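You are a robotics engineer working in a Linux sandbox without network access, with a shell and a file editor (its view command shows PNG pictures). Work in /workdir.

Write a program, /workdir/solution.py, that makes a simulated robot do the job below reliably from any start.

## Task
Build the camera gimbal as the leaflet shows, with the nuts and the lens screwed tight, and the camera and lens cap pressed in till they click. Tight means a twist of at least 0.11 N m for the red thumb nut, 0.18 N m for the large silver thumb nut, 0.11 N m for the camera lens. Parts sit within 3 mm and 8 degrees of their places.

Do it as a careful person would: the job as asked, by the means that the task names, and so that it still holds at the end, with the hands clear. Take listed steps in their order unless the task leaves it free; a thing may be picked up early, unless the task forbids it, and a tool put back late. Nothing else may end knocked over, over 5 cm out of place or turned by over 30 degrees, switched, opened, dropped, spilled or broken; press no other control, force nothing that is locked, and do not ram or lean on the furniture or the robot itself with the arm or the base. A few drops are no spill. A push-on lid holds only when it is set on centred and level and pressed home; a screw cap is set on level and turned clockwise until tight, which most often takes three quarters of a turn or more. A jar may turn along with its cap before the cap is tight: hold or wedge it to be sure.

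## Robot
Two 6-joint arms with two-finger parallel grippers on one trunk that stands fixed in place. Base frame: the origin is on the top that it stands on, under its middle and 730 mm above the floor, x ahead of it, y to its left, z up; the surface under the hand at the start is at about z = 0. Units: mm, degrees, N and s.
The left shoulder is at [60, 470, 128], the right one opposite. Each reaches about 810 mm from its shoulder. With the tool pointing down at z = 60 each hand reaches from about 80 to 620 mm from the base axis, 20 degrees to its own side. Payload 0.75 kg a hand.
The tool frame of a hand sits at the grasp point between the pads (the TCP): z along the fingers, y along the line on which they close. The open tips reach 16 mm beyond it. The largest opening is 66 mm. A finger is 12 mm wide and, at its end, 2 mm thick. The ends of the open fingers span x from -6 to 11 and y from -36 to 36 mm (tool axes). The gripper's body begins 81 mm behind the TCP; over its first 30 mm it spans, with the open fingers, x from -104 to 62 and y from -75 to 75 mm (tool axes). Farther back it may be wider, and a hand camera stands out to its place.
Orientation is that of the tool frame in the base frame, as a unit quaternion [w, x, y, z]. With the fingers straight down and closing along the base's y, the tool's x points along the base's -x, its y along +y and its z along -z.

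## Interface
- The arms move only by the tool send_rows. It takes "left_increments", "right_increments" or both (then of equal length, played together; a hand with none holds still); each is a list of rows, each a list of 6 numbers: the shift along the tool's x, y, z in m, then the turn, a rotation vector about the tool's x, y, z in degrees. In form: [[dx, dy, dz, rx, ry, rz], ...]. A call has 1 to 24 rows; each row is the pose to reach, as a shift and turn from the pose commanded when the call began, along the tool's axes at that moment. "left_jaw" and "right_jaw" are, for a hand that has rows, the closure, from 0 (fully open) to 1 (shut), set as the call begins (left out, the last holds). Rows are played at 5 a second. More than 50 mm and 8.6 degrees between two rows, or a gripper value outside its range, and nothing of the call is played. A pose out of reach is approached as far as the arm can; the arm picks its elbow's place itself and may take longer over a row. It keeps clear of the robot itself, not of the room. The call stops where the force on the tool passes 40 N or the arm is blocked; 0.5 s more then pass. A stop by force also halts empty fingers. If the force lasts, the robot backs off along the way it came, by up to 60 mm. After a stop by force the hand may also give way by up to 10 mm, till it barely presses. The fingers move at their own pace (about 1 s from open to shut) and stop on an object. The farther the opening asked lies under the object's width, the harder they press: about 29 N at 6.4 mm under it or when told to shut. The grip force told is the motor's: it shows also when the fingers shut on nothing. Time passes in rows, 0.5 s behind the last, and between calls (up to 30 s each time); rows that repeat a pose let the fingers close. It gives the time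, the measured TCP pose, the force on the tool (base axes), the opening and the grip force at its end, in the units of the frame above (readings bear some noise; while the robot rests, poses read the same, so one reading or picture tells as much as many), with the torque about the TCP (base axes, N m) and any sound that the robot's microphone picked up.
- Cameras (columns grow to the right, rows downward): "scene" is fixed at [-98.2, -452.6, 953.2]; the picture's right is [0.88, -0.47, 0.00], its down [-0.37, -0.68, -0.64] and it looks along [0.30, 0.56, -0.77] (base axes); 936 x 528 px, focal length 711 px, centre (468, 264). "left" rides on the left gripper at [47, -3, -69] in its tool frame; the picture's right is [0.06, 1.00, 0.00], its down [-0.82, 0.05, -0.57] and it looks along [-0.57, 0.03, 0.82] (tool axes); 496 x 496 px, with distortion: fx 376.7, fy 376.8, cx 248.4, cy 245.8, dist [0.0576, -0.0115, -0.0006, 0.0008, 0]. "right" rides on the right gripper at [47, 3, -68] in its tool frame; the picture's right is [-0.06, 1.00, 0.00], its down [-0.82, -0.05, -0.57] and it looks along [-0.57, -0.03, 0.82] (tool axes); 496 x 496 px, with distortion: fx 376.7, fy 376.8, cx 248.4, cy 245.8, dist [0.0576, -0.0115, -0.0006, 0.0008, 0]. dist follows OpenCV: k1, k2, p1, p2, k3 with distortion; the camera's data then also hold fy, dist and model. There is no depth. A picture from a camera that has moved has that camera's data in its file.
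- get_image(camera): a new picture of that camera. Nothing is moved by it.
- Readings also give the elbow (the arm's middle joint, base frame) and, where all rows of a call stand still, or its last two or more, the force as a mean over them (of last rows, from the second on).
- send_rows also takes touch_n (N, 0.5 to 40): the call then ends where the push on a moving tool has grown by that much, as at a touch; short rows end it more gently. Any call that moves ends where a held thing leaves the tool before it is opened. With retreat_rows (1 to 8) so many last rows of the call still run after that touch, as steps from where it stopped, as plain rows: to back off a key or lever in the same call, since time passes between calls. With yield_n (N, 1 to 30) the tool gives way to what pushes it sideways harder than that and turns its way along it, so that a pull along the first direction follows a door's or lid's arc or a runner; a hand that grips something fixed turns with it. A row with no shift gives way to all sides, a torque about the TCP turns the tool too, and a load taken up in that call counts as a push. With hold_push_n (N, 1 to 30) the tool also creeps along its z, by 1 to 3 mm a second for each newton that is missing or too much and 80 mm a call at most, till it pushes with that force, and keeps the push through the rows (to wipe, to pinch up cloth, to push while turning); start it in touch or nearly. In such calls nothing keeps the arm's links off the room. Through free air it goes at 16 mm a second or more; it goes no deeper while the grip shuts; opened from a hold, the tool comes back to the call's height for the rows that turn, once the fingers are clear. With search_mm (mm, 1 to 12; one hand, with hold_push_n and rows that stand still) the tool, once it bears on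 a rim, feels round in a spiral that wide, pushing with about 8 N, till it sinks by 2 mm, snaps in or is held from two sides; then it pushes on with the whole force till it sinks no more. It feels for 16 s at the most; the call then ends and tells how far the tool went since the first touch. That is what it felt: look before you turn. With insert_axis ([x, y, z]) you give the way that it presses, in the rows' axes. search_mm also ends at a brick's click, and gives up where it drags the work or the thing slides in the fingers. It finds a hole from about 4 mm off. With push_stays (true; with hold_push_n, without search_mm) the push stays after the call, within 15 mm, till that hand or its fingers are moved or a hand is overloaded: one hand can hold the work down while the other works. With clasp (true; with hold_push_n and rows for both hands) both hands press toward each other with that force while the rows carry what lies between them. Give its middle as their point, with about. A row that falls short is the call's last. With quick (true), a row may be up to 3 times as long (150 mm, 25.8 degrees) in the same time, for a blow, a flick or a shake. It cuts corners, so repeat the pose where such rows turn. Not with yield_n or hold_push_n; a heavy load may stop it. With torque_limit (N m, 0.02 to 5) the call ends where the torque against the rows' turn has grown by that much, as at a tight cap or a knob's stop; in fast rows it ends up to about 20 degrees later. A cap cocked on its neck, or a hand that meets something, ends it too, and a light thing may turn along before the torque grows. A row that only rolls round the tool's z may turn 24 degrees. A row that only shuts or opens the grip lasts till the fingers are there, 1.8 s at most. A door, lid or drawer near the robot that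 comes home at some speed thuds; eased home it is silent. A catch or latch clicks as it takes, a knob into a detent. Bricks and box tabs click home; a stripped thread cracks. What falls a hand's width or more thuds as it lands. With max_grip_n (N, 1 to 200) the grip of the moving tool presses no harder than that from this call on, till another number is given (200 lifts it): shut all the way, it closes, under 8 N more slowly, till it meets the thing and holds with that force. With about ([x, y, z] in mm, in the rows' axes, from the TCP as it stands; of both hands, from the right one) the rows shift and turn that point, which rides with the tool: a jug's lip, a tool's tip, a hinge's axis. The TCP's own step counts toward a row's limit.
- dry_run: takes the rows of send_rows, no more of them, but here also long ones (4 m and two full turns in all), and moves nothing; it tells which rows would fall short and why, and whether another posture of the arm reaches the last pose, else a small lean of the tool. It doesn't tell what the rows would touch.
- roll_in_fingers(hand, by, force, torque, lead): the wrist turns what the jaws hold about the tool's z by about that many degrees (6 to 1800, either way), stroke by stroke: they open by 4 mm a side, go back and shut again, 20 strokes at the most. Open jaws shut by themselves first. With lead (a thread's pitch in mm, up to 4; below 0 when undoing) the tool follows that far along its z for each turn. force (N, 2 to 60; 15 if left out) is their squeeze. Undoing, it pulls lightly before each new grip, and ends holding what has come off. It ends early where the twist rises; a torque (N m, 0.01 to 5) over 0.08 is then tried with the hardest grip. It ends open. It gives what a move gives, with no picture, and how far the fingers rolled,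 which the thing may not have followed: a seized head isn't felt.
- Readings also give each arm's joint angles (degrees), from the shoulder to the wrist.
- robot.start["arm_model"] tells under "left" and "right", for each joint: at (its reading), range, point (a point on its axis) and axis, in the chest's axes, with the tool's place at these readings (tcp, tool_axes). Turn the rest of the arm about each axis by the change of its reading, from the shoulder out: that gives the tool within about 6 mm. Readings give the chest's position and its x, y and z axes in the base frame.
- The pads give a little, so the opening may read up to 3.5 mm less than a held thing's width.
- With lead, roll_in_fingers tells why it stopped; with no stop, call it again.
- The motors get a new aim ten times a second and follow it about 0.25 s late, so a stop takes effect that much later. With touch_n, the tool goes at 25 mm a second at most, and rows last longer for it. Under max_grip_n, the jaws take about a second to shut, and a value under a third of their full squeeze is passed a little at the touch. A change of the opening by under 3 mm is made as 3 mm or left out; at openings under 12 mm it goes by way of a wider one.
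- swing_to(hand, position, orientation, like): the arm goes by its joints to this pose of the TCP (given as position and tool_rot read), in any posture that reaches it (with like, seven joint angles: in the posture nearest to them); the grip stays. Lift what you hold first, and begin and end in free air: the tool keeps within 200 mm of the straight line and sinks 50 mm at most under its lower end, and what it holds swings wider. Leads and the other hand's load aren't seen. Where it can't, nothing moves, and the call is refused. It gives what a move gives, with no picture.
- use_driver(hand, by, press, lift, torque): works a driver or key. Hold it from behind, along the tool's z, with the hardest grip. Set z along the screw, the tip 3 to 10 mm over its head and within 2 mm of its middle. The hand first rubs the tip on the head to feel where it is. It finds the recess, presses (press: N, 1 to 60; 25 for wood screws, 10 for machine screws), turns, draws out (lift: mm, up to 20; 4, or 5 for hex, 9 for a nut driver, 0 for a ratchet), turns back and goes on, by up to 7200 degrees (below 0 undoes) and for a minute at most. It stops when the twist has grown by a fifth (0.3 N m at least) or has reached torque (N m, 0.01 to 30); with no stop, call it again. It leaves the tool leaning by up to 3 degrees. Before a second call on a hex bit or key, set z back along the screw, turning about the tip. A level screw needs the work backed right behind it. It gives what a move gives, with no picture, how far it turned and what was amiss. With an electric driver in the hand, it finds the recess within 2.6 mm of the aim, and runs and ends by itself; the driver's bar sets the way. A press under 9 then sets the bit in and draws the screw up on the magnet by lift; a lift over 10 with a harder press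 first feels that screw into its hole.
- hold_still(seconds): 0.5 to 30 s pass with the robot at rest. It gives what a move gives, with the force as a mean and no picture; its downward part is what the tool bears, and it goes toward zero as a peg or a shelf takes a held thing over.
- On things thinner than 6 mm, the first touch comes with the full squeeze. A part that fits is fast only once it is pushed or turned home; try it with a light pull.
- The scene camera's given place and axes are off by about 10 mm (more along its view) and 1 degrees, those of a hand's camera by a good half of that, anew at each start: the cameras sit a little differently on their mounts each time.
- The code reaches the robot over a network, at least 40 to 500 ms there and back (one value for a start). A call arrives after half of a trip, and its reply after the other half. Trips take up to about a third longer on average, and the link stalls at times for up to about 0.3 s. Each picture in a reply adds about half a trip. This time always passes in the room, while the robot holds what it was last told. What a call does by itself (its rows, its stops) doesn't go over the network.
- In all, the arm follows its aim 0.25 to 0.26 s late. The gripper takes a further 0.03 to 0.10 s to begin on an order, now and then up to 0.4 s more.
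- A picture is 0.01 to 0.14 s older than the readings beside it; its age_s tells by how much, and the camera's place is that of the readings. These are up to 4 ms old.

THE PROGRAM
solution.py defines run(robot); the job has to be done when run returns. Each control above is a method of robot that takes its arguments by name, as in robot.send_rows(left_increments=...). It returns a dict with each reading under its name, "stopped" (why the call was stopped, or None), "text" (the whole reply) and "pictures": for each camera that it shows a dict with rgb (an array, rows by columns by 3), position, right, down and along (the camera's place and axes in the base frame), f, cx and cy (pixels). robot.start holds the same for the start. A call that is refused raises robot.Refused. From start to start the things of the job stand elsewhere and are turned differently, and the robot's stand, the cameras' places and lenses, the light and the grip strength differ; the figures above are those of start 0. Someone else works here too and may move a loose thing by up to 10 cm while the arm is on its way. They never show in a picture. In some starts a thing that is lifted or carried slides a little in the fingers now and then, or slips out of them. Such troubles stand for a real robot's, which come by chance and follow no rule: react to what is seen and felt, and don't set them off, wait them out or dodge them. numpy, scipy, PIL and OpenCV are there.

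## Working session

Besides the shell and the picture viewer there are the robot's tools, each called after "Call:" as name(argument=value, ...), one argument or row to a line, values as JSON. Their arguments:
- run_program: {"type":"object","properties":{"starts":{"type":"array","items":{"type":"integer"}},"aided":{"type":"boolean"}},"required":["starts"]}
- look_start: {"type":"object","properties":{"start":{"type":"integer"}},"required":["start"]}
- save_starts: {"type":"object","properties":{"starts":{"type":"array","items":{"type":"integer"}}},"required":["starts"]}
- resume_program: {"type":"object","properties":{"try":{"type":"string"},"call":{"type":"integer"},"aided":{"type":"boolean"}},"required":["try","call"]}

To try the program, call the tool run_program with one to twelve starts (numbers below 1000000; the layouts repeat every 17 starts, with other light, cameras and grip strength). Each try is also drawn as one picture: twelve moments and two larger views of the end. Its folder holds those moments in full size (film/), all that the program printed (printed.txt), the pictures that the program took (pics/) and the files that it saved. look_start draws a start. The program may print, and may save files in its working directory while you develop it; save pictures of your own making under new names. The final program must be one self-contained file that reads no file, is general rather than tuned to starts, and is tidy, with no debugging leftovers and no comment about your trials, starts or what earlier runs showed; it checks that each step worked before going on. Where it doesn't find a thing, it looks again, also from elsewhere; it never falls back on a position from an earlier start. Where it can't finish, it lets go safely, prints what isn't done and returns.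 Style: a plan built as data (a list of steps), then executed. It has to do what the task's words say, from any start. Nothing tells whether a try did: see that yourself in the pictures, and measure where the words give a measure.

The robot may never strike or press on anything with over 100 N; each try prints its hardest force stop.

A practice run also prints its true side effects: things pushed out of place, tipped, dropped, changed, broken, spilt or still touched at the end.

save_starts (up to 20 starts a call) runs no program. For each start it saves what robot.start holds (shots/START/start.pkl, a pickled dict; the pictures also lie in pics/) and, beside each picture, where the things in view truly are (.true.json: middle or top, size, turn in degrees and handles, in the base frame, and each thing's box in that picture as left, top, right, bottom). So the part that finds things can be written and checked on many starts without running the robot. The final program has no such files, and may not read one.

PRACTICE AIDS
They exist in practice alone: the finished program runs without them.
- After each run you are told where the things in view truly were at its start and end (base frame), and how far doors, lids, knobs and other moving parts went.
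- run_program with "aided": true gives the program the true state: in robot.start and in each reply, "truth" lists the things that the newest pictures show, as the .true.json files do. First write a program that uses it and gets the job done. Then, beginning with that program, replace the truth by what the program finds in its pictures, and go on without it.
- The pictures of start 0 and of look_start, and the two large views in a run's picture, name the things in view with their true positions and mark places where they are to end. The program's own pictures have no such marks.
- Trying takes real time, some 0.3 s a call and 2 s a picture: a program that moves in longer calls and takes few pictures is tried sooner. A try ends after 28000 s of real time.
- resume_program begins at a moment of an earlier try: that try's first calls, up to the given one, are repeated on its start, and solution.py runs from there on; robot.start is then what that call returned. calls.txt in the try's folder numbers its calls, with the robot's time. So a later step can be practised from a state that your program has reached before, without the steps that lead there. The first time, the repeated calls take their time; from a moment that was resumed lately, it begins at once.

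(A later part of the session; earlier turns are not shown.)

```bash
cd /workdir; cat src/50_bench.py src/60_survey.py
```

```text
# ---------------------------------------------------------------- keeping clear of things

CELL = 6.0
CELLS = np.stack(np.meshgrid(np.arange(0, 750, CELL), np.arange(-690, 690, CELL), [0.0], indexing="ij"), axis=-1)[:, :, 0]
POLE = lathe([(58, 0), (58, 60), (42, 120), (42, 420)], facets=16)


def cell_of(points):
    index = np.round((np.asarray(points)[..., :2] - CELLS[0, 0, :2]) / CELL).astype(int)
    return tuple(np.moveaxis(index.clip(0, np.array(CELLS.shape[:2]) - 1), -1, 0))


def footprint(part):
    """The cells under a part."""
    corners = np.array(cell_of(apply(part.frame, part.kind.hull.corners))[::-1], np.int32).T
    return cv2.fillConvexPoly(np.zeros(CELLS.shape[:2], np.uint8), cv2.convexHull(corners), 1) > 0


class Bench:
    """What stands on the table: the parts that are found, the kinds of those that aren't, and other things."""

    def __init__(self, robot):
        self.arms = self.builder, self.helper = Arm(robot, "left"), Arm(robot, "right")
        self.gimbal, self.stack, self.last_seen, self.strays = None, {}, {}, []
        self.setbacks, self.dice = 0, np.random.default_rng(1)
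        self.parts, self.missing = [], [kind for kind, count in KIT.items() for _ in range(count)]
        self.open_mat = np.zeros(CELLS.shape[:2], bool)
        self.clutter = np.zeros((0, 3))

    def add(self, part):
        self.missing.remove(part.kind.upright)
        self.parts.append(part)
        if part.kind.grips is BASE.grips:
            self.gimbal = part
        self.clutter = self.clutter[~grown(footprint(part), 3)[cell_of(self.clutter)]]

    def lose(self, part):
        self.parts.remove(part)
        self.missing.append(part.kind.upright)
        self.strays.append(part.kind.upright)
        self.last_seen[part.kind.upright] = part.middle

    def ranked(self, options, cost):
        """The options whose cost is finite, cheapest first; setbacks stir the order, so that no mistake repeats."""
        costs = np.array([cost(option) for option in options]) + self.dice.normal(0, 1.5 * self.setbacks, len(options))
        return [options[index] for index in np.argsort(costs) if costs[index] < math.inf]

    def enter(self, name, part):
        """Notes a part as fitted to the gimbal, in the gimbal's frame; or, with None, that it is not."""
        self.stack = {key: value for key, value in {**self.stack, name: part}.items() if value}
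        solids = [solid for fitted in self.stack.values() for solid in fitted.solids()]
        self.gimbal.kind = Kind("gimbal", None, 360, BASE.grips, BASE.solids + solids)

    def chart(self, views):
        """Maps where the mat is free and what else stands on it."""
        levels = np.arange(0, 300, 12.0)
        voxels = CELLS[:, :, None] + levels[:, None] * [0, 0, 1]
        carved, taken = np.zeros(voxels.shape[:3], bool), np.zeros_like(self.open_mat)
        known = [solid for part in self.parts for solid in part.solids()]
        for view in views:
            pixels, free = view.project(voxels), view.free(known)
            near = np.linalg.norm(CELLS - view.eye, axis=2) < 2.3 * view.eye[2]
            carved |= view.lookup(free & ~grown(~view.bare, 1), pixels) & (voxels[..., 2] < view.eye[2] - 20)
            taken |= view.lookup(free & ~view.bare, pixels[:, :, 0]) & near
        under_parts = np.any([grown(footprint(part), 3) for part in self.parts], axis=0)
        under_robot = np.any([np.linalg.norm((CELLS - centre)[..., :2], axis=2) < radius
                              for centre, radius in [(0, 80)] + [(arm.shoulder, 135) for arm in self.arms]], axis=0)
        taken &= ~(carved[..., 0] | under_parts | under_robot) & (CELLS[..., 0] > 70)
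        self.open_mat = (carved[..., 0] | under_parts) & ~under_robot
        # Space that is only seen against other things can't be carved. So shallow things count as low,
        # deep ones as no steeper than a leaning board, and what lies beside the mat as a wall.
        deep, run = binary_opening(taken, np.ones((22, 1))), np.zeros(taken.shape)
        for row in range(1, len(run)):
            run[row] = (run[row - 1] + CELL) * deep[row]
        filled = taken[..., None] & ~carved & (levels < np.where(deep, 25 + 2.1 * run, 75)[..., None])
        filled[:, self.open_mat.sum(axis=0) < 12] = filled[(self.open_mat.sum(axis=1) < 12) & (CELLS[:, 0, 0] > 300)] = True
        self.clutter = voxels[filled & ~binary_erosion(filled, border_value=1)]

    def room(self, *ignored):
        """For each cell, how far the mat round it is free."""
        free = self.open_mat.copy()
        for part in self.parts:
            free &= part in ignored or ~footprint(part)
        return CELL * distance_transform_edt(free)

    def obstacles(self, *ignored):
        return np.concatenate([apply(part.frame, part.kind.cloud) for part in self.parts if part not in ignored]
                              + [POLE.samples[::2], self.clutter])

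    def neighbours(self, part):
        """The solids of the other parts that may hide some of this one."""
        return [solid for other in self.parts if other not in [part] + [arm.held for arm in self.arms]
                and np.linalg.norm(other.middle - part.middle) < other.kind.radius + part.kind.radius + 50
                for solid in other.solids()]


def clearance(tool, body, obstacles):
    """The least distance between a body that rides on the tool and the things round it."""
    near = apply(inverse(tool), obstacles[(abs(obstacles - tool[:3, 3]) < 230).all(axis=1)])
    return min(solid.distance(near).min(initial=99) for solid in body)


def body_of(arm, opening=None):
    load = [arm.held.kind.hull.moved(arm.hold)] if arm.held else []
    return fingers(arm.opening if opening is None else opening) + HOUSING + load


def joint_path(stops):
    """Joint angles in short steps through the stops."""
    path = []
    for start, end in zip(stops, stops[1:]):
        count = int((abs(end - start) / [4, 4, 5, 7, 7, 7.5]).max()) + 1
        path += list(np.linspace(start, end, count + 1)[1:]) if abs(end - start).max() > 0.01 else []
    return path or [stops[-1]]


def ways(bench, arm, tool):
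    """The paths to a pose that keep clear of everything, the most direct first."""
    body, obstacles = body_of(arm), bench.obstacles(arm.held)
    corners = np.concatenate([solid.corners for solid in body])
    ends = arm.tool, tool
    gaps = [clearance(end, body, obstacles) - 2 for end in ends]

    def passable(joints):
        here = arm.tool_at(joints)
        needed = min(20, *[gap + 0.1 * distances(here[:3, 3], end[:3, 3]) for gap, end in zip(gaps, ends)])
        return arm.allows(joints, 4) and clearance(here, body, obstacles) >= needed

    bottoms = [apply(end, corners)[:, 2].min() for end in ends]
    blind = (bench.missing or not arm.held) and distances(ends[0][:3, 3], ends[1][:3, 3]) > 60
    lowest = max(kind.height for kind in [YOKE, *bench.missing]) + 8 if blind else 25
    levels = [lowest] + [level for level in (45, 70, 100, 130, 160, 190) if level > max(lowest, min(bottoms))]
    for sector, level, reach in itertools.product(((-180, 180), (25, 55)), levels, (600, 520, 450)):
        tops = []
        for end, bottom in zip(ends, bottoms):
            distance, direction = arm.bearing(wrist_of(end))
            shift = rot_z(direction) @ [np.clip(distance, 215, reach) - distance, 0, max(0, level - bottom)]
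            tops.append(arm.joints_to(pose(shift) @ end))
        in_the_open = [np.r_[-arm.sign * np.clip(-arm.sign * top[0], *sector), top[1:]] for top in tops]
        path = joint_path([arm.joints, tops[0], *in_the_open, tops[1], arm.joints_to(tool)])
        if all(map(passable, path[1:])):
            yield path


def route(bench, arm, tool, then=()):
    """A way to a pose from which the arm can go on to further poses, or None."""
    for path in itertools.islice(ways(bench, arm, tool), 0, 7, 3):
        if arm.can_follow(path + [arm.joints_to(further) for further in then]):
            return path
    return None


def travel(bench, arm, tool, **options):
    path = route(bench, arm, tool)
    if path is None:
        raise Setback(f"no free way for the {arm.side} hand")
    stopped = arm.follow(path, **options)
    if stopped:
        raise Setback(f"the {arm.side} hand was stopped on its way: {stopped}")


# ---------------------------------------------------------------- finding the parts

# The hand's distance, inward direction and height from the shoulder's foot; its roll, lean and bank.
SURVEY = [(290, 2, 210, 0, -12, 0), (190, 5, 210, 0, -30, 0), (330, 28, 210, 0, -12, 0),
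          (200, 35, 210, 0, -15, 0), (230, 65, 210, 0, -12, 0), (390, 48, 210, 0, -12, 0),
          (350, 68, 210, 0, -12, 0), (490, 68, 190, -100, 0, -15), (470, 60, 200, -40, 0, 0),
          (460, 56, 200, 70, 0, 0), (430, 55, 200, 150, 15, 0), (390, 40, 190, 90, 0, 15),
          (340, 55, 130, 20, -15, -15), (330, 45, 130, -60, 10, 15), (380, 30, 190, -90, 0, -15),
          (380, 40, 200, -150, 20, 0), (320, 15, 130, -30, 10, 0)]
PARK = (290, 0, 210, 0, 0, 0)


def station(arm, distance, inward, height, roll, lean, bank):
    heading = rot_z(-arm.sign * inward)
    rotation = heading @ turn((arm.sign * bank, 0, 0)) @ rot_y(-lean) @ tool_rotation(arm.sign * roll)
    return pose(arm.shoulder * [1, 1, 0] + heading @ [distance, 0, height], rotation)


def park(bench, arm):
    rest = station(arm, *PARK)
    if np.linalg.norm((arm.tool - rest)[:3, 3]) > 30:
        travel(bench, arm, rest)


def make_way_for(bench, arm):
    for other in bench.arms:
        if other is not arm:
            park(bench, other)


def tour(arm):
    """Pictures from all the stations, which lie high over everything."""
    views = []
    for place in [*SURVEY, PARK]:
        if not arm.follow(joint_path([arm.joints, arm.joints_to(station(arm, *place))]), opening=FULL_OPENING):
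            arm.send([np.zeros(6)] * 2)
            views.append(arm.look())
    arm.mat = mat_colour([view.rgb for view in views])
    return views


def finger_corners():
    return np.concatenate([(FINGER_EDGES + [0, FULL_OPENING / 2, 0]) * [1, side, 1] for side in BOTH])


def finger_pixels(views):
    """Where the open fingers' corners lie in an arm's pictures, from the median of them."""
    view = copy.copy(views[0])
    view.rgb = np.median([other.rgb for other in views], axis=0).astype(np.uint8)
    view.forget()
    corners = finger_corners()
    lines = [np.linspace(a, b, int(np.linalg.norm(b - a) / 1.5) + 2)[1:-1] for a, b in corners]
    points = apply(view.tool, np.concatenate(lines))
    tangents = np.concatenate([np.gradient(line, axis=0) for line in lines]) @ view.tool[:3, :3].T
    found = align(view, lambda motion: (apply(motion, points), tangents @ motion[:3, :3].T), view.tool @ view.arm.mount,
                  np.array([8, 8, 8, 0.6, 0.6, 0.6]), grid((14, 0.9), (14, 0.9), (14, 2), 0, 0, 0))
    shift = (inverse(found.frame @ view.tool) @ view.camera - view.arm.mount)[:3, 3]
    view.arm.set_errors(view.arm.errors + np.r_[np.zeros(9), shift, np.zeros(5)])
    return view.project(apply(found.frame @ view.tool, corners))


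Sighting = namedtuple("Sighting", "kind frame quality view")


def blobs(view, free):
    """The patches that aren't mat, with their holes filled."""
    mask = cv2.morphologyEx((free & ~view.bare).astype(np.uint8), cv2.MORPH_OPEN, np.ones((3, 3), np.uint8))
    for contour in cv2.findContours(mask, cv2.RETR_EXTERNAL, cv2.CHAIN_APPROX_SIMPLE)[0]:
        if cv2.contourArea(contour) > 90:
            yield cv2.drawContours(np.zeros_like(mask), [contour], 0, 1, -1).astype(bool)


def centroid(mask):
    moments = cv2.moments(mask.astype(np.uint8))
    return np.array([moments["m10"], moments["m01"]]) / max(moments["m00"], 1)


def off_colour(view, kind, mask):
    """How far the things in a mask are from a kind's colour, which gloss may pale; up to 1 is a match."""
    if kind.tint is None:
        return 0.0
    shades = np.linspace(kind.tint, (0.28, 0.12, kind.tint[2]), 5)[:3]
    return np.linalg.norm((view.tints[mask & ~view.bare].mean(axis=0) - shades) / [0.25, 0.2, 1.4], axis=1).min()


def overlay(view, kind, blob, free):
    """The standing pose in which a part covers a blob best, and how well."""
    level = np.concatenate([solid.samples[:, 2] for solid in kind.face]).mean() * 0.6
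    middle = view.on_level(centroid(blob), level)
    distance = np.linalg.norm(middle - view.eye)
    rated = [(0, None)]
    if distance < 480 and 0.2 < blob.sum() / (np.pi * (kind.radius * view.focal[0] / distance)**2) < 3.2:
        for yaw in np.arange(0, kind.period or 1, 12):
            frame = pose(middle * [1, 1, 0], rot_z(yaw))
            for _ in range(2):
                shown = view.silhouette(kind.face, frame) & free
                frame = pose(middle - view.on_level(centroid(shown), level)) @ frame if shown.any() else frame
            shown = view.silhouette(kind.face, frame) & free
            rated.append((np.count_nonzero(shown & blob) / np.count_nonzero(shown | blob), frame))
    return max(rated, key=lambda entry: entry[0])


def cover(view, part, free):
    """How much of a part's place a view shows, and how much of that is taken by something."""
    if not view.lookup(view.valid, view.project(part.middle)):
        return 0.0, 0.0
    whole = view.silhouette(part.kind.face, part.frame)
    shown = whole & free
    return shown.sum() / max(whole.sum(), 1), (shown & ~view.bare).sum() / max(shown.sum(), 1)


def stands_out(view, part, free):
    """Whether a part is well in view, fills its outline and has mat round it."""
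    shown, taken = cover(view, part, free)
    whole = view.silhouette(part.kind.solids, part.frame)
    rim = grown(whole, 5) & ~grown(whole, 3) & free
    return shown > 0.7 and taken > 0.65 and rim.sum() > 20 and view.bare[rim].mean() > 0.7


def sightings(view, kinds, unsure=0.0, blockers=()):
    """The parts of these kinds that a view shows; unsure is the doubt in its height."""
    found, free = [], view.free(blockers)
    for blob in blobs(view, free):
        rivals = []
        for kind in kinds:
            strange = off_colour(view, kind, blob)
            overlap, frame = overlay(view, kind, blob, free) if strange < 1 else (0, None)
            if overlap > 0.6:
                pitch, turned = np.linalg.norm(frame[:3, 3] - view.eye) / 150, kind.period > 0
                steps = grid((3 * pitch, pitch), (3 * pitch, pitch), 0, 0, 0, (9, 1.5) if turned else 0)
                best = max((fit(view, kind.solids, frame @ pose(rotation=rot_z(yaw)), (20, 20, unsure, 0, 0, 20 * turned),
                                steps, blockers) for yaw in range(0, kind.period or 1, 180)), key=lambda each: each.quality)
                if best.quality > FAIR_FIT + 0.05 and stands_out(view, Part(kind, best.frame), free):
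                    merit = best.quality / kind.clarity * overlap * (1 - 0.3 * strange)
                    rivals.append(Sighting(kind, best.frame, merit, view))
        found += sorted(rivals, key=lambda sighting: sighting.quality)[-1:]
    view.forget()
    return found


def is_gone(view, part, free):
    shown, taken = cover(view, part, free)
    return shown > 0.6 and taken < 0.3


def take_stock(bench, views, seen):
    """Enters the best attested of the sighted parts, as far as they are missing."""
    frees, rated = [view.free() for view in views], []
    for sighting in seen:
        mates = [other for other in seen if other.kind is sighting.kind
                 and np.linalg.norm((other.frame - sighting.frame)[:3, 3]) < 10]
        nearness = [other.quality / np.linalg.norm(other.frame[:3, 3] - other.view.eye) for other in mates]
        if mates[np.argmax(nearness)] is sighting:
            part = Part(sighting.kind, sighting.frame)
            denials = sum(is_gone(view, part, free) for view, free in zip(views, frees))
            rated.append((sum(other.quality for other in mates) - denials, part))
    for support, part in sorted(rated, key=lambda entry: -entry[0]):
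        if support > 0 and part.kind.upright in bench.missing and not any(part.overlaps(other) for other in bench.parts):
            bench.add(part)


ERROR_SIZES = np.array([1.3, 0.5, 0.5, 3, 3, 3, 8, 5, 3, 8, 8, 8, 0.6, 0.6, 0.6, 0.3, 0.3])


def calibrate(arms, views, seen, fingertips, tolerances, touches=()):
    """Finds the errors with which all sightings of a round part fall on one place.

    Sightings of a kind count as the same part while they are about a tolerance apart. touches
    are arms with joint angles at which their fingertips lay on the table.
    """
    seen = [sighting for sighting in seen if not sighting.kind.period]
    pixels = [s.view.project(Part(s.kind, s.frame).middle) for s in seen]
    pairs = np.array([(i, j) for (i, a), (j, b) in itertools.combinations(enumerate(seen), 2)
                      if a.kind is b.kind and a.view is not b.view]).reshape(-1, 2).T
    firsts = [next(view for view in views if view.arm is arm) for arm in arms]

    def measure(errors):
        for arm, own in zip(arms, errors.reshape(len(arms), -1)):
            arm.set_errors(own)
        for view in views:
            view.locate()
        places = np.array([s.view.on_level(pixel, s.kind.height / 2) for s, pixel in zip(seen, pixels)])
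        tips = [view.project(apply(view.tool, finger_corners())) - tip for view, tip in zip(firsts, fingertips)]
        heights = [4 * apply(arm.tool_at(joints), TIPS)[2] for arm, joints in touches]
        return places, np.r_[(places[pairs[0]] - places[pairs[1]])[:, :2].ravel(), np.ravel(tips), heights]

    errors, prior = np.concatenate([arm.errors for arm in arms]), 1 / np.tile(ERROR_SIZES, len(arms))**2
    for tolerance in tolerances:
        places, misses = measure(errors)
        slopes = np.array([measure(errors + 0.01 * unit)[1] - misses for unit in np.eye(len(errors))]) / 0.01
        rays = places - [s.view.eye for s in seen]
        blur = ((rays**2).sum(axis=1) / rays[:, 2] / 1200)**2
        doubt = blur[pairs[0]] + blur[pairs[1]] + tolerance**2 / 4
        weights = np.exp(-(misses[:2 * len(doubt)].reshape(-1, 2)**2).sum(axis=1) / (10 * doubt))
        partners = np.bincount(pairs.ravel(), np.tile(weights, 2), len(seen)) + 1
        weights = np.repeat(4 * weights / (partners[pairs[0]] + partners[pairs[1]]) / doubt, 2)
        weights = np.r_[weights, np.full(len(misses) - len(weights), 5.0)]
        errors = errors - np.linalg.solve(slopes * weights @ slopes.T + np.diag(prior), slopes * weights @ misses + prior * errors)
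    measure(errors)


def touch_table(bench, arm):
    """Joint angles at which the fingertips lie on the table, at free spots all over the arm's reach."""
    spots, touches = CELLS[bench.room() > 40], []
    for distance, inward in ((220, 35), (350, 25), (500, 25), (510, 60), (350, 60)):
        spot = spots[np.linalg.norm(spots - station(arm, distance, inward, 0, 0, 0, 0)[:3, 3], axis=1).argmin()]
        tool = pose(spot + [0, 0, TIPS[2]], tool_rotation(arm.bearing(spot)[1]))
        roomy = clearance(tool, fingers(6) + HOUSING, bench.obstacles()) > 12
        if roomy and route(bench, arm, raised(tool, 50), [tool]):
            travel(bench, arm, raised(tool, 50), opening=6)
            if not arm.slide(raised(tool, 5), pace=8, touch_n=GENTLE) and arm.feel_down(7):
                touches.append((arm, arm.joints))
            arm.slide(raised(tool, 50))
    heights = [apply(arm.tool_at(joints), TIPS)[2] for _, joints in touches]
    return [touch for touch, height in zip(touches, heights) if abs(height - np.median([0, *heights])) < 2]


def survey(bench):
    """Calibrates the arms on the parts themselves and on the table, finds the parts and maps the rest."""
    for arm in bench.arms:
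        arm.follow(joint_path([arm.joints, arm.joints_to(station(arm, *PARK))]))
    tours = [tour(arm) for arm in bench.arms]
    views, fingertips = sum(tours, []), [finger_pixels(own) for own in tours]
    for view in views:
        view.locate()
    seen = [sighting for view in views for sighting in sightings(view, (BLUE, WHITE, RED, MOTOR, CAP), unsure=10)]
    calibrate(bench.arms, views, seen, fingertips, np.geomspace(30, 1, 14))
    seen = [sighting for view in views for sighting in sightings(view, KIT)]
    take_stock(bench, views, seen)
    bench.chart(views)
    calibrate(bench.arms, views, seen, fingertips, (2, 1, 1), touch_table(bench, bench.builder))
    bench.strays += bench.missing
    round_up(bench)


def search(bench, kind, looks=None):
    """Looks for a missing part, first where it was last seen and then farther afield; tells whether it was found."""
    near = bench.last_seen.get(kind, CELLS.mean(axis=(0, 1)))
    places = [(arm, station(arm, distance, inward, 200, roll, lean, 0)) for arm in bench.arms
              for distance, lean in ((200, -20), (330, -10), (470, 0)) for inward in (5, 26, 47, 68) for roll in (0, 90, -90)]
    wanted = bench.missing.count(kind)
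    for arm, tool in bench.ranked(places, lambda place: distances(apply(place[1], (-10, 0, 200)), near) / 12)[:looks]:
        make_way_for(bench, arm)
        if arm.allows(arm.joints_to(tool)) and route(bench, arm, tool):
            travel(bench, arm, tool, opening=FULL_OPENING)
            view = arm.look()
            for part in [part for part in bench.parts if is_gone(view, part, view.free())]:
                bench.lose(part)
            kinds = {posture for other in bench.missing for posture in other.postures}
            known = [solid for part in bench.parts for solid in part.solids()]
            take_stock(bench, [view], sightings(view, kinds, blockers=known))
            if bench.missing.count(kind) < wanted:
                return True
    return False


def round_up(bench):
    """Looks for the parts that have just gone missing, so that nothing gets put down on them."""
    while bench.strays:
        kind = bench.strays.pop()
        if kind in bench.missing:
            search(bench, kind, 18)
```

```bash
cd /workdir; cat src/70_handling.py src/90_plan.py
```

```text
# ---------------------------------------------------------------- picking up and putting down

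Grasp = namedtuple("Grasp", "grip yaw lean")
LEANS = (0, 15, -15, 30, -25, 42)
BEST_REACH = 340
LIFT = 30


def grasp_pose(frame, grasp):
    """The tool pose of a grasp on a part at frame. A round part lies near the wrist's roll axis."""
    rotation = tool_rotation(grasp.yaw, grasp.lean)
    tips = TIPS * [0.25 if grasp.grip.yaws is None else 1, 1, 1]
    shift = rot_z(grasp.yaw) @ [grasp.lean / 20, 0, abs(grasp.lean) / 12]
    return frame @ pose(grasp.grip.tips - rotation @ tips + shift, rotation)


def jaw_room(grip):
    return min(FULL_OPENING, grip.width + 18)


def approach_height(kind, grip):
    return max(kind.height - grip.tips[2] + 22, 40)


def backed(tool, distance):
    return tool @ pose((0, 0, -distance))


def awkwardness(arm, tool, rise, opening, obstacles):
    """How ill a pose suits, with the way to it along the fingers: inf where it can't be used."""
    tools = tool, backed(tool, rise)
    if not all(arm.allows(arm.joints_to(each)) for each in tools):
        return math.inf
    gap = min(clearance(each, fingers(opening) + HOUSING, obstacles) for each in tools)
    effort = abs(arm.joints_to(tool)[5]) / 30 + arm.bearing(tool[:3, 3])[0] / 50
    return effort - min(gap, 12) if gap > 3 else math.inf


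def grasp_options(arm, frame, grips, lean):
    heading = arm.bearing(frame[:3, 3])[1] - yaw_of(frame)
    return [Grasp(grip, yaw, lean) for grip in grips for yaw in grip.yaws or heading + np.arange(-150, 151, 15)]


def grasp_cost(arm, part, grasp, obstacles):
    return awkwardness(arm, grasp_pose(part.frame, grasp), approach_height(part.kind, grasp.grip), jaw_room(grasp.grip), obstacles)


def grasps(bench, arm, part, grips, lean):
    """The best few grasps that the arm has a way to."""
    obstacles = bench.obstacles(part)
    for grasp in bench.ranked(grasp_options(arm, part.frame, grips, lean), lambda each: grasp_cost(arm, part, each, obstacles))[:5]:
        tool = grasp_pose(part.frame, grasp)
        make_way_for(bench, arm)
        if route(bench, arm, backed(tool, approach_height(part.kind, grasp.grip)), [tool]):
            yield grasp


def can_be_righted(bench, part, obstacles):
    return part.kind is part.kind.upright or any(
        grasp_cost(arm, part, grasp, obstacles) < math.inf for arm in bench.arms
        for grasp in grasp_options(arm, part.frame, part.kind.grips, -TURNING_LEAN))


def spot(bench, view, part, doubt=8, swing=8, about=(0, 0)):
    """Updates where a standing part is from a close view, or takes it off the bench if it isn't there.

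    It may have shifted by doubt, and turned by swing about a point of its own.
    """
    pitch, turned = np.linalg.norm(part.middle - view.eye) / 125, part.kind.period > 0
    blockers, found = bench.neighbours(part) + view.load, Fit(part.frame, 0.0, 0)
    for wider, coarser in ((1, 1), (2.5, 1.5)):
        if found.quality < GOOD_FIT:
            shifts, turns = (doubt * wider, pitch * coarser), (max(swing, 6 * wider), 1.5 * coarser)
            other = fit(view, part.kind.solids, part.frame, (doubt, doubt, 0, 0, 0, swing * turned),
                        grid(shifts, shifts, 0, 0, 0, turns if turned else 0), blockers, part.frame @ pose((*about, 0)))
            found = other if other.samples > 20 and other.quality > found.quality + 0.05 else found
    least = FAIR_FIT if part.kind.radius > 15 else 0.45 * part.kind.clarity
    if found.quality < least or is_gone(view, Part(part.kind, found.frame), view.free(blockers)):
        bench.lose(part)
        raise Setback(f"the {part.kind.name} is not where it was")
    part.frame = standing(found.frame)
    if part.kind.twin and part.kind.upright in bench.last_seen:
        check_way_up(view, part, blockers)


def check_way_up(view, part, blockers):
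    """Swaps the ends of a part that may have fallen, if a close view has more evidence for that."""
    rated = []
    for kind, frame in ((part.kind, part.frame), (part.kind.twin, part.frame @ pose(rotation=rot_z(180)))):
        found = fit(view, kind.solids, frame, (2, 2, 0, 0, 0, 2 * (kind.period > 0)), blockers=blockers)
        strange = off_colour(view, kind, view.silhouette(kind.solids, found.frame) & view.free(blockers))
        rated.append(max(found.quality - FAIR_FIT, 0) * found.samples / (1 + strange**2 / 2))
    if rated[1] > 1.1 * rated[0]:
        part.kind, part.frame = kind, standing(found.frame)
        raise Setback(f"the {kind.name} lies the other way round")


def check_hold(view, arm):
    """Updates how the part sits in the fingers."""
    part, turned = arm.held, arm.held.kind.period > 0
    pivot = view.tool @ pose(TIPS)
    found = fit(view, part.kind.solids, view.tool @ arm.hold, (1, 0.4, 0.02, 0.05, 0.05, turned), pivot=pivot)
    if found.quality < FAIR_FIT:
        raise Setback(f"the {part.kind.name} has shifted in the fingers")
    arm.hold, part.frame = inverse(view.tool) @ found.frame, found.frame


def grips_well(arm, grip):
    return grip.width - min(4.5, 0.6 * grip.width) < arm.opening < grip.width + 2.5


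def squeeze(arm, grip):
    arm.set_jaws(0, grip.force)
    return grips_well(arm, grip)


def pick_up(bench, arm, part, grasp):
    rise, expected = approach_height(part.kind, grasp.grip), part.middle
    travel(bench, arm, backed(grasp_pose(part.frame, grasp), rise), opening=jaw_room(grasp.grip))
    spot(bench, arm.look(), part)
    if distances(part.middle, expected) > 8:
        raise Setback(f"the {part.kind.name} has been moved")
    tool = grasp_pose(part.frame, grasp)
    blocked = arm.slide(backed(tool, 1), pace=7, touch_n=GENTLE)
    if not blocked:
        arm.settle(tool, within=0.8)
    if blocked or not squeeze(arm, grasp.grip):
        bench.lose(part)
        raise Setback(f"the fingers missed the {part.kind.name}")
    hold = inverse(arm.tool) @ part.frame
    arm.held, arm.hold = part, pose((0, -apply(hold, grasp.grip.tips)[1], 0)) @ hold
    arm.grip, arm.source, arm.clicked = grasp.grip, part.frame, False
    if arm.slide(raised(arm.tool, LIFT)) or not grips_well(arm, grasp.grip):
        raise Setback(f"the {part.kind.name} could not be lifted")


def let_go(arm, rise):
    """Opens the fingers and draws the hand back."""
    part, arm.held = arm.held, None
    part.frame = arm.tool @ arm.hold
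    arm.set_jaws(min(FULL_OPENING, max(arm.opening, arm.grip.width) + 11))
    arm.slide(backed(arm.tool, rise), pace=9)


def put_down(bench, arm, frames):
    """Puts the held part down at the first of the frames that the arm has a way to."""
    part = arm.held
    tool = next((tool for tool in (frame @ inverse(arm.hold) for frame in frames)
                 if route(bench, arm, raised(tool, LIFT), [tool])), None)
    if tool is None:
        raise Setback(f"no place to put the {part.kind.name} down")
    travel(bench, arm, raised(tool, LIFT))
    arm.slide(raised(tool, 3), pace=7, touch_n=GENTLE)
    arm.feel_down(3)
    let_go(arm, approach_height(part.kind, arm.grip))
    part.frame = standing(part.frame)
    spot(bench, arm.look(), part)


def unhandiness(bench, points):
    """How far points lie outside the zone in which the builder works best."""
    offsets = points - bench.builder.shoulder
    inward = np.degrees(np.arctan2(-bench.builder.sign * offsets[..., 1], offsets[..., 0]))
    return np.maximum(abs(distances(offsets, 0) - BEST_REACH) - 60, 0) + 6 * np.maximum(abs(inward - 38) - 28, 0)


def free_places(bench, arm, costs):
    """A few frames at which an arm can put down what it holds, cheapest first; costs is a map of the cells."""
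    part, rise = arm.held, approach_height(arm.held.kind, arm.grip)
    room, obstacles = bench.room(part), bench.obstacles(part)
    wrist = apply(inverse(arm.hold), (0, 0, -HAND))
    reach = distances(CELLS, arm.shoulder)
    costs = (costs + 2 * np.maximum(reach - 540, 0) - np.minimum(room - part.kind.radius, 45)
             + bench.dice.normal(0, 4 * bench.setbacks, room.shape))
    usable = (room > 0.5 * part.kind.radius + 18) & (reach < 580 + np.hypot(*wrist[:2])) & (costs < math.inf)
    usable[1::2] = usable[:, 1::2] = False

    def best_frames(point):
        frames = [frame for frame in (pose(point, rot_z(yaw)) for yaw in range(0, 360, 20))
                  if room[cell_of(apply(frame, part.kind.cloud))].min() > 18]
        frames = bench.ranked(frames, lambda frame: awkwardness(
            arm, frame @ inverse(arm.hold), rise, arm.grip.width + 12, obstacles))
        return itertools.islice((frame for frame in frames if can_be_righted(bench, Part(part.kind, frame), obstacles)), 1)

    points = CELLS[usable][np.argsort(costs[usable])]
    frames = itertools.chain.from_iterable(map(best_frames, [*points[:80], *points[80:1200:7]]))
    return (frame for frame in itertools.islice(frames, 6) if any(ways(bench, arm, raised(frame @ inverse(arm.hold), LIFT))))


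def relay(bench, part, costs):
    """Moves a part to a cheaper place on the table, with the arm that has to lean its hand least."""
    for grips, lean, arm in itertools.product((part.kind.grips, part.kind.spare), LEANS, bench.arms):
        for grasp in grasps(bench, arm, part, grips, lean):
            if carry(bench, arm, part, grasp, costs, part.kind, np.eye(4)):
                return
    raise Setback(f"neither hand can move the {part.kind.name}")


def carry(bench, arm, part, grasp, costs, posture, tumble):
    """Takes a part and puts it down in a posture, if there is a place for it; tells whether there was."""
    tool, before = grasp_pose(part.frame, grasp), part.kind
    loaded = arm.imagine(raised(tool, LIFT), part, inverse(tool) @ part.frame @ tumble, grasp.grip)
    part.kind = posture
    possible = next(free_places(bench, loaded, costs), None) is not None
    part.kind = before
    if possible:
        pick_up(bench, arm, part, grasp)
        part.kind, arm.hold = posture, arm.hold @ tumble
        put_down(bench, arm, free_places(bench, arm, costs))
    return possible


def turn_over(bench, part):
    """Gives a toppled part a quarter turn toward upright or, with no room for that, moves it into the open."""
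    roomy = -bench.room(part)
    for arm in bench.arms:
        for grasp in grasps(bench, arm, part, part.kind.grips, -TURNING_LEAN):
            tumble = pose(rotation=rot_z(grasp.yaw)) @ part.kind.tumble
            if carry(bench, arm, part, grasp, unhandiness(bench, CELLS) / 3 + roomy, part.kind.righted, tumble):
                return
    relay(bench, part, np.where(distances(CELLS, part.middle) > 30, unhandiness(bench, CELLS) / 3 + roomy, math.inf))


def locate(bench, kind):
    """The handiest part of a kind."""
    if not any(part.kind.upright is kind for part in bench.parts) and not search(bench, kind):
        raise Setback(f"the {kind.name} is nowhere to be seen")
    return min((part for part in bench.parts if part.kind.upright is kind),
               key=lambda part: unhandiness(bench, part.middle) + bench.dice.normal(0, 20 * bench.setbacks))


def fetch(bench, kind):
    """Takes a part into the builder's upright hand, by way of handier places where need be."""
    part, costs = locate(bench, kind), unhandiness(bench, CELLS)
    for _ in range(8):
        if part.kind is not kind:
            turn_over(bench, part)
            continue
        for grasp in grasps(bench, bench.builder, part, kind.grips, 0):
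            return pick_up(bench, bench.builder, part, grasp)
        elsewhere = (distances(CELLS, part.middle) > 30) & (costs <= max(costs[cell_of(part.middle)] - 30, 0))
        relay(bench, part, np.where(elsewhere, costs, math.inf))
    raise Setback(f"the {kind.name} can't be brought within reach")


def choose_site(bench, base):
    """The place at which to build: handy, clear of tall things, and with few parts to be moved away."""
    tall = np.zeros_like(bench.open_mat)
    fixed = bench.obstacles(*bench.parts)
    tall[cell_of(fixed[(fixed[:, 2] > 100) & (fixed[:, 2] < 150)])] = True
    reach, headroom = distances(CELLS, bench.builder.shoulder), CELL * distance_transform_edt(~tall)
    costs = (abs(reach - BEST_REACH) / 2 + unhandiness(bench, CELLS)
             + 3 * sum(np.maximum(short, 0) for short in (315 - reach, 215 - headroom, 250 - CELLS[..., 0]))
             + sum((20 + part.kind.radius / 2) * in_the_way(part, CELLS) for part in bench.parts if part is not base))
    costs[bench.room(*bench.parts) < 110] = math.inf
    return CELLS[np.unravel_index(costs.argmin(), costs.shape)]


def in_the_way(part, site):
    """Whether a part lies on a site, or so far back that a leaning hand needs the site to get at it."""
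    behind = max(0, 180 - part.middle[0])
    return distances(site, part.middle + [behind, 0, 0]) < 108 + part.kind.radius + 0.8 * behind


def set_up_site(bench):
    """Puts the mounting plate where the builder can work all round it."""
    base, handy = locate(bench, BASE), unhandiness(bench, CELLS)
    site = choose_site(bench, base)
    offsets = distances(CELLS, site)
    for part in [part for part in bench.parts if part is not base and in_the_way(part, site)]:
        relay(bench, part, np.where(offsets > 135 + part.kind.radius, handy, math.inf))
    for _ in range(4):
        if distances(base.middle, site) < 22:
            return
        relay(bench, base, np.where(offsets < distances(base.middle, site) - 10, 3 * offsets, math.inf))
    raise Setback("the mounting plate can't be brought to a free place")


# ---------------------------------------------------------------- the plan

Step = namedtuple("Step", "text action arguments")
MIDDLE = (0, 0)
TRIES = 12


def slide_on(*fitting):
    return [Step(f"put on the {fitting[0]}", set_on, [Fitting(*fitting)])]


def screw_on(*fitting, seat, pitch, torque):
    return slide_on(*fitting) + [Step(f"tighten the {fitting[0]}", screw_tight, [Fitting(*fitting), seat, pitch, torque])]


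def press_in(*fitting, seat, opening):
    return slide_on(*fitting) + [Step(f"press the {fitting[0]} home", press_home, [Fitting(*fitting), seat, opening])]


def make_plan():
    corners = list(enumerate(STUDS, 1))
    plan = [Step("find the parts", survey, []), Step("set out the mounting plate", set_up_site, [])]
    for number, at in corners:
        plan += slide_on(f"blue damper {number}", BLUE, at, [47], 6, column(at, 2.8, 7), (0, 0, 33))
    plan += slide_on("floating plate", FLOAT, MIDDLE, [47], 22, column(MIDDLE, 64, 23), None)
    for number, at in corners:
        plan += slide_on(f"white damper {number}", WHITE, at, [47], 26, column(at, 2.8, 27), (0, 0, 33))
    for number, at in corners:
        plan += screw_on(f"red thumb nut {number}", RED, at, [47], 42.5, column(at, 10, 32), (0, 0, 38),
                         seat=38, pitch=0.8, torque=0.11)
    plan += slide_on("pan motor", MOTOR, MIDDLE, [51.5, 45.5], 26, column(MIDDLE, 8, 27), (20, 0, 45))
    plan += slide_on("yoke", YOKE, MIDDLE, [62, 51.5], 46, column(MIDDLE, 22, 27), (20, 0, 45))
    plan += screw_on("silver thumb nut", SILVER, MIDDLE, [62], 59.2, column(MIDDLE, 4.5, 53), (0, 0, 55),
                     seat=52, pitch=1.25, torque=0.18)
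    plan += press_in("camera", CAMERA, MIDDLE, [92], 77, column(MIDDLE, 51, 53), (0, 55, 40), seat=76, opening=38)
    plan += screw_on("lens", LENS, MIDDLE, [120], 116.7, column(MIDDLE, 13, 113), (20, 0, 45), seat=114, pitch=0.8, torque=0.11)
    plan += press_in("lens cap", CAP, MIDDLE, [144], 138.6, column(MIDDLE, 19, 115), (20, 0, 45), seat=137.5, opening=16)
    return plan


def free_hands(bench):
    """Brings both hands, empty, up and out of the way; what they still hold goes back near where it stood."""
    for arm in sorted(bench.arms, key=lambda arm: arm.tool[2, 3]):
        arm.relax()
        part = arm.held
        if part and arm.opening < 0.4 * arm.grip.width:
            part.frame, arm.held = standing(arm.tool), None
        if not arm.held:
            arm.set_jaws(min(FULL_OPENING, arm.opening + 8))
        if arm.tool[2, 3] < 180:
            arm.slide(backed(arm.tool, 50), pace=8)
        if arm.held:
            places = free_places(bench, arm, distances(CELLS, arm.source[:3, 3]))
            put_down(bench, arm, itertools.chain(places, [arm.source] * (part.kind is part.kind.upright)))
        if part:
            bench.lose(part)


def attempt(bench, step, failures):
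    """Does a step, afresh after each setback; tells whether it got done."""
    for bench.setbacks in range(TRIES):
        try:
            if bench.setbacks:
                free_hands(bench)
                round_up(bench)
            step.action(bench, *step.arguments)
            return True
        except failures as failure:
            print(f"{step.text}: {failure}")
    return False


def withdraw(bench):
    free_hands(bench)
    for arm in bench.arms:
        park(bench, arm)


def run(robot):
    bench, plan, failures = Bench(robot), make_plan(), (Setback, robot.Refused)
    undone = list(itertools.dropwhile(lambda step: attempt(bench, step, failures), plan))
    attempt(bench, Step("take the hands away", withdraw, []), failures)
    print("Not done: " + "; ".join(step.text for step in undone) if undone else "The gimbal is built.")
```

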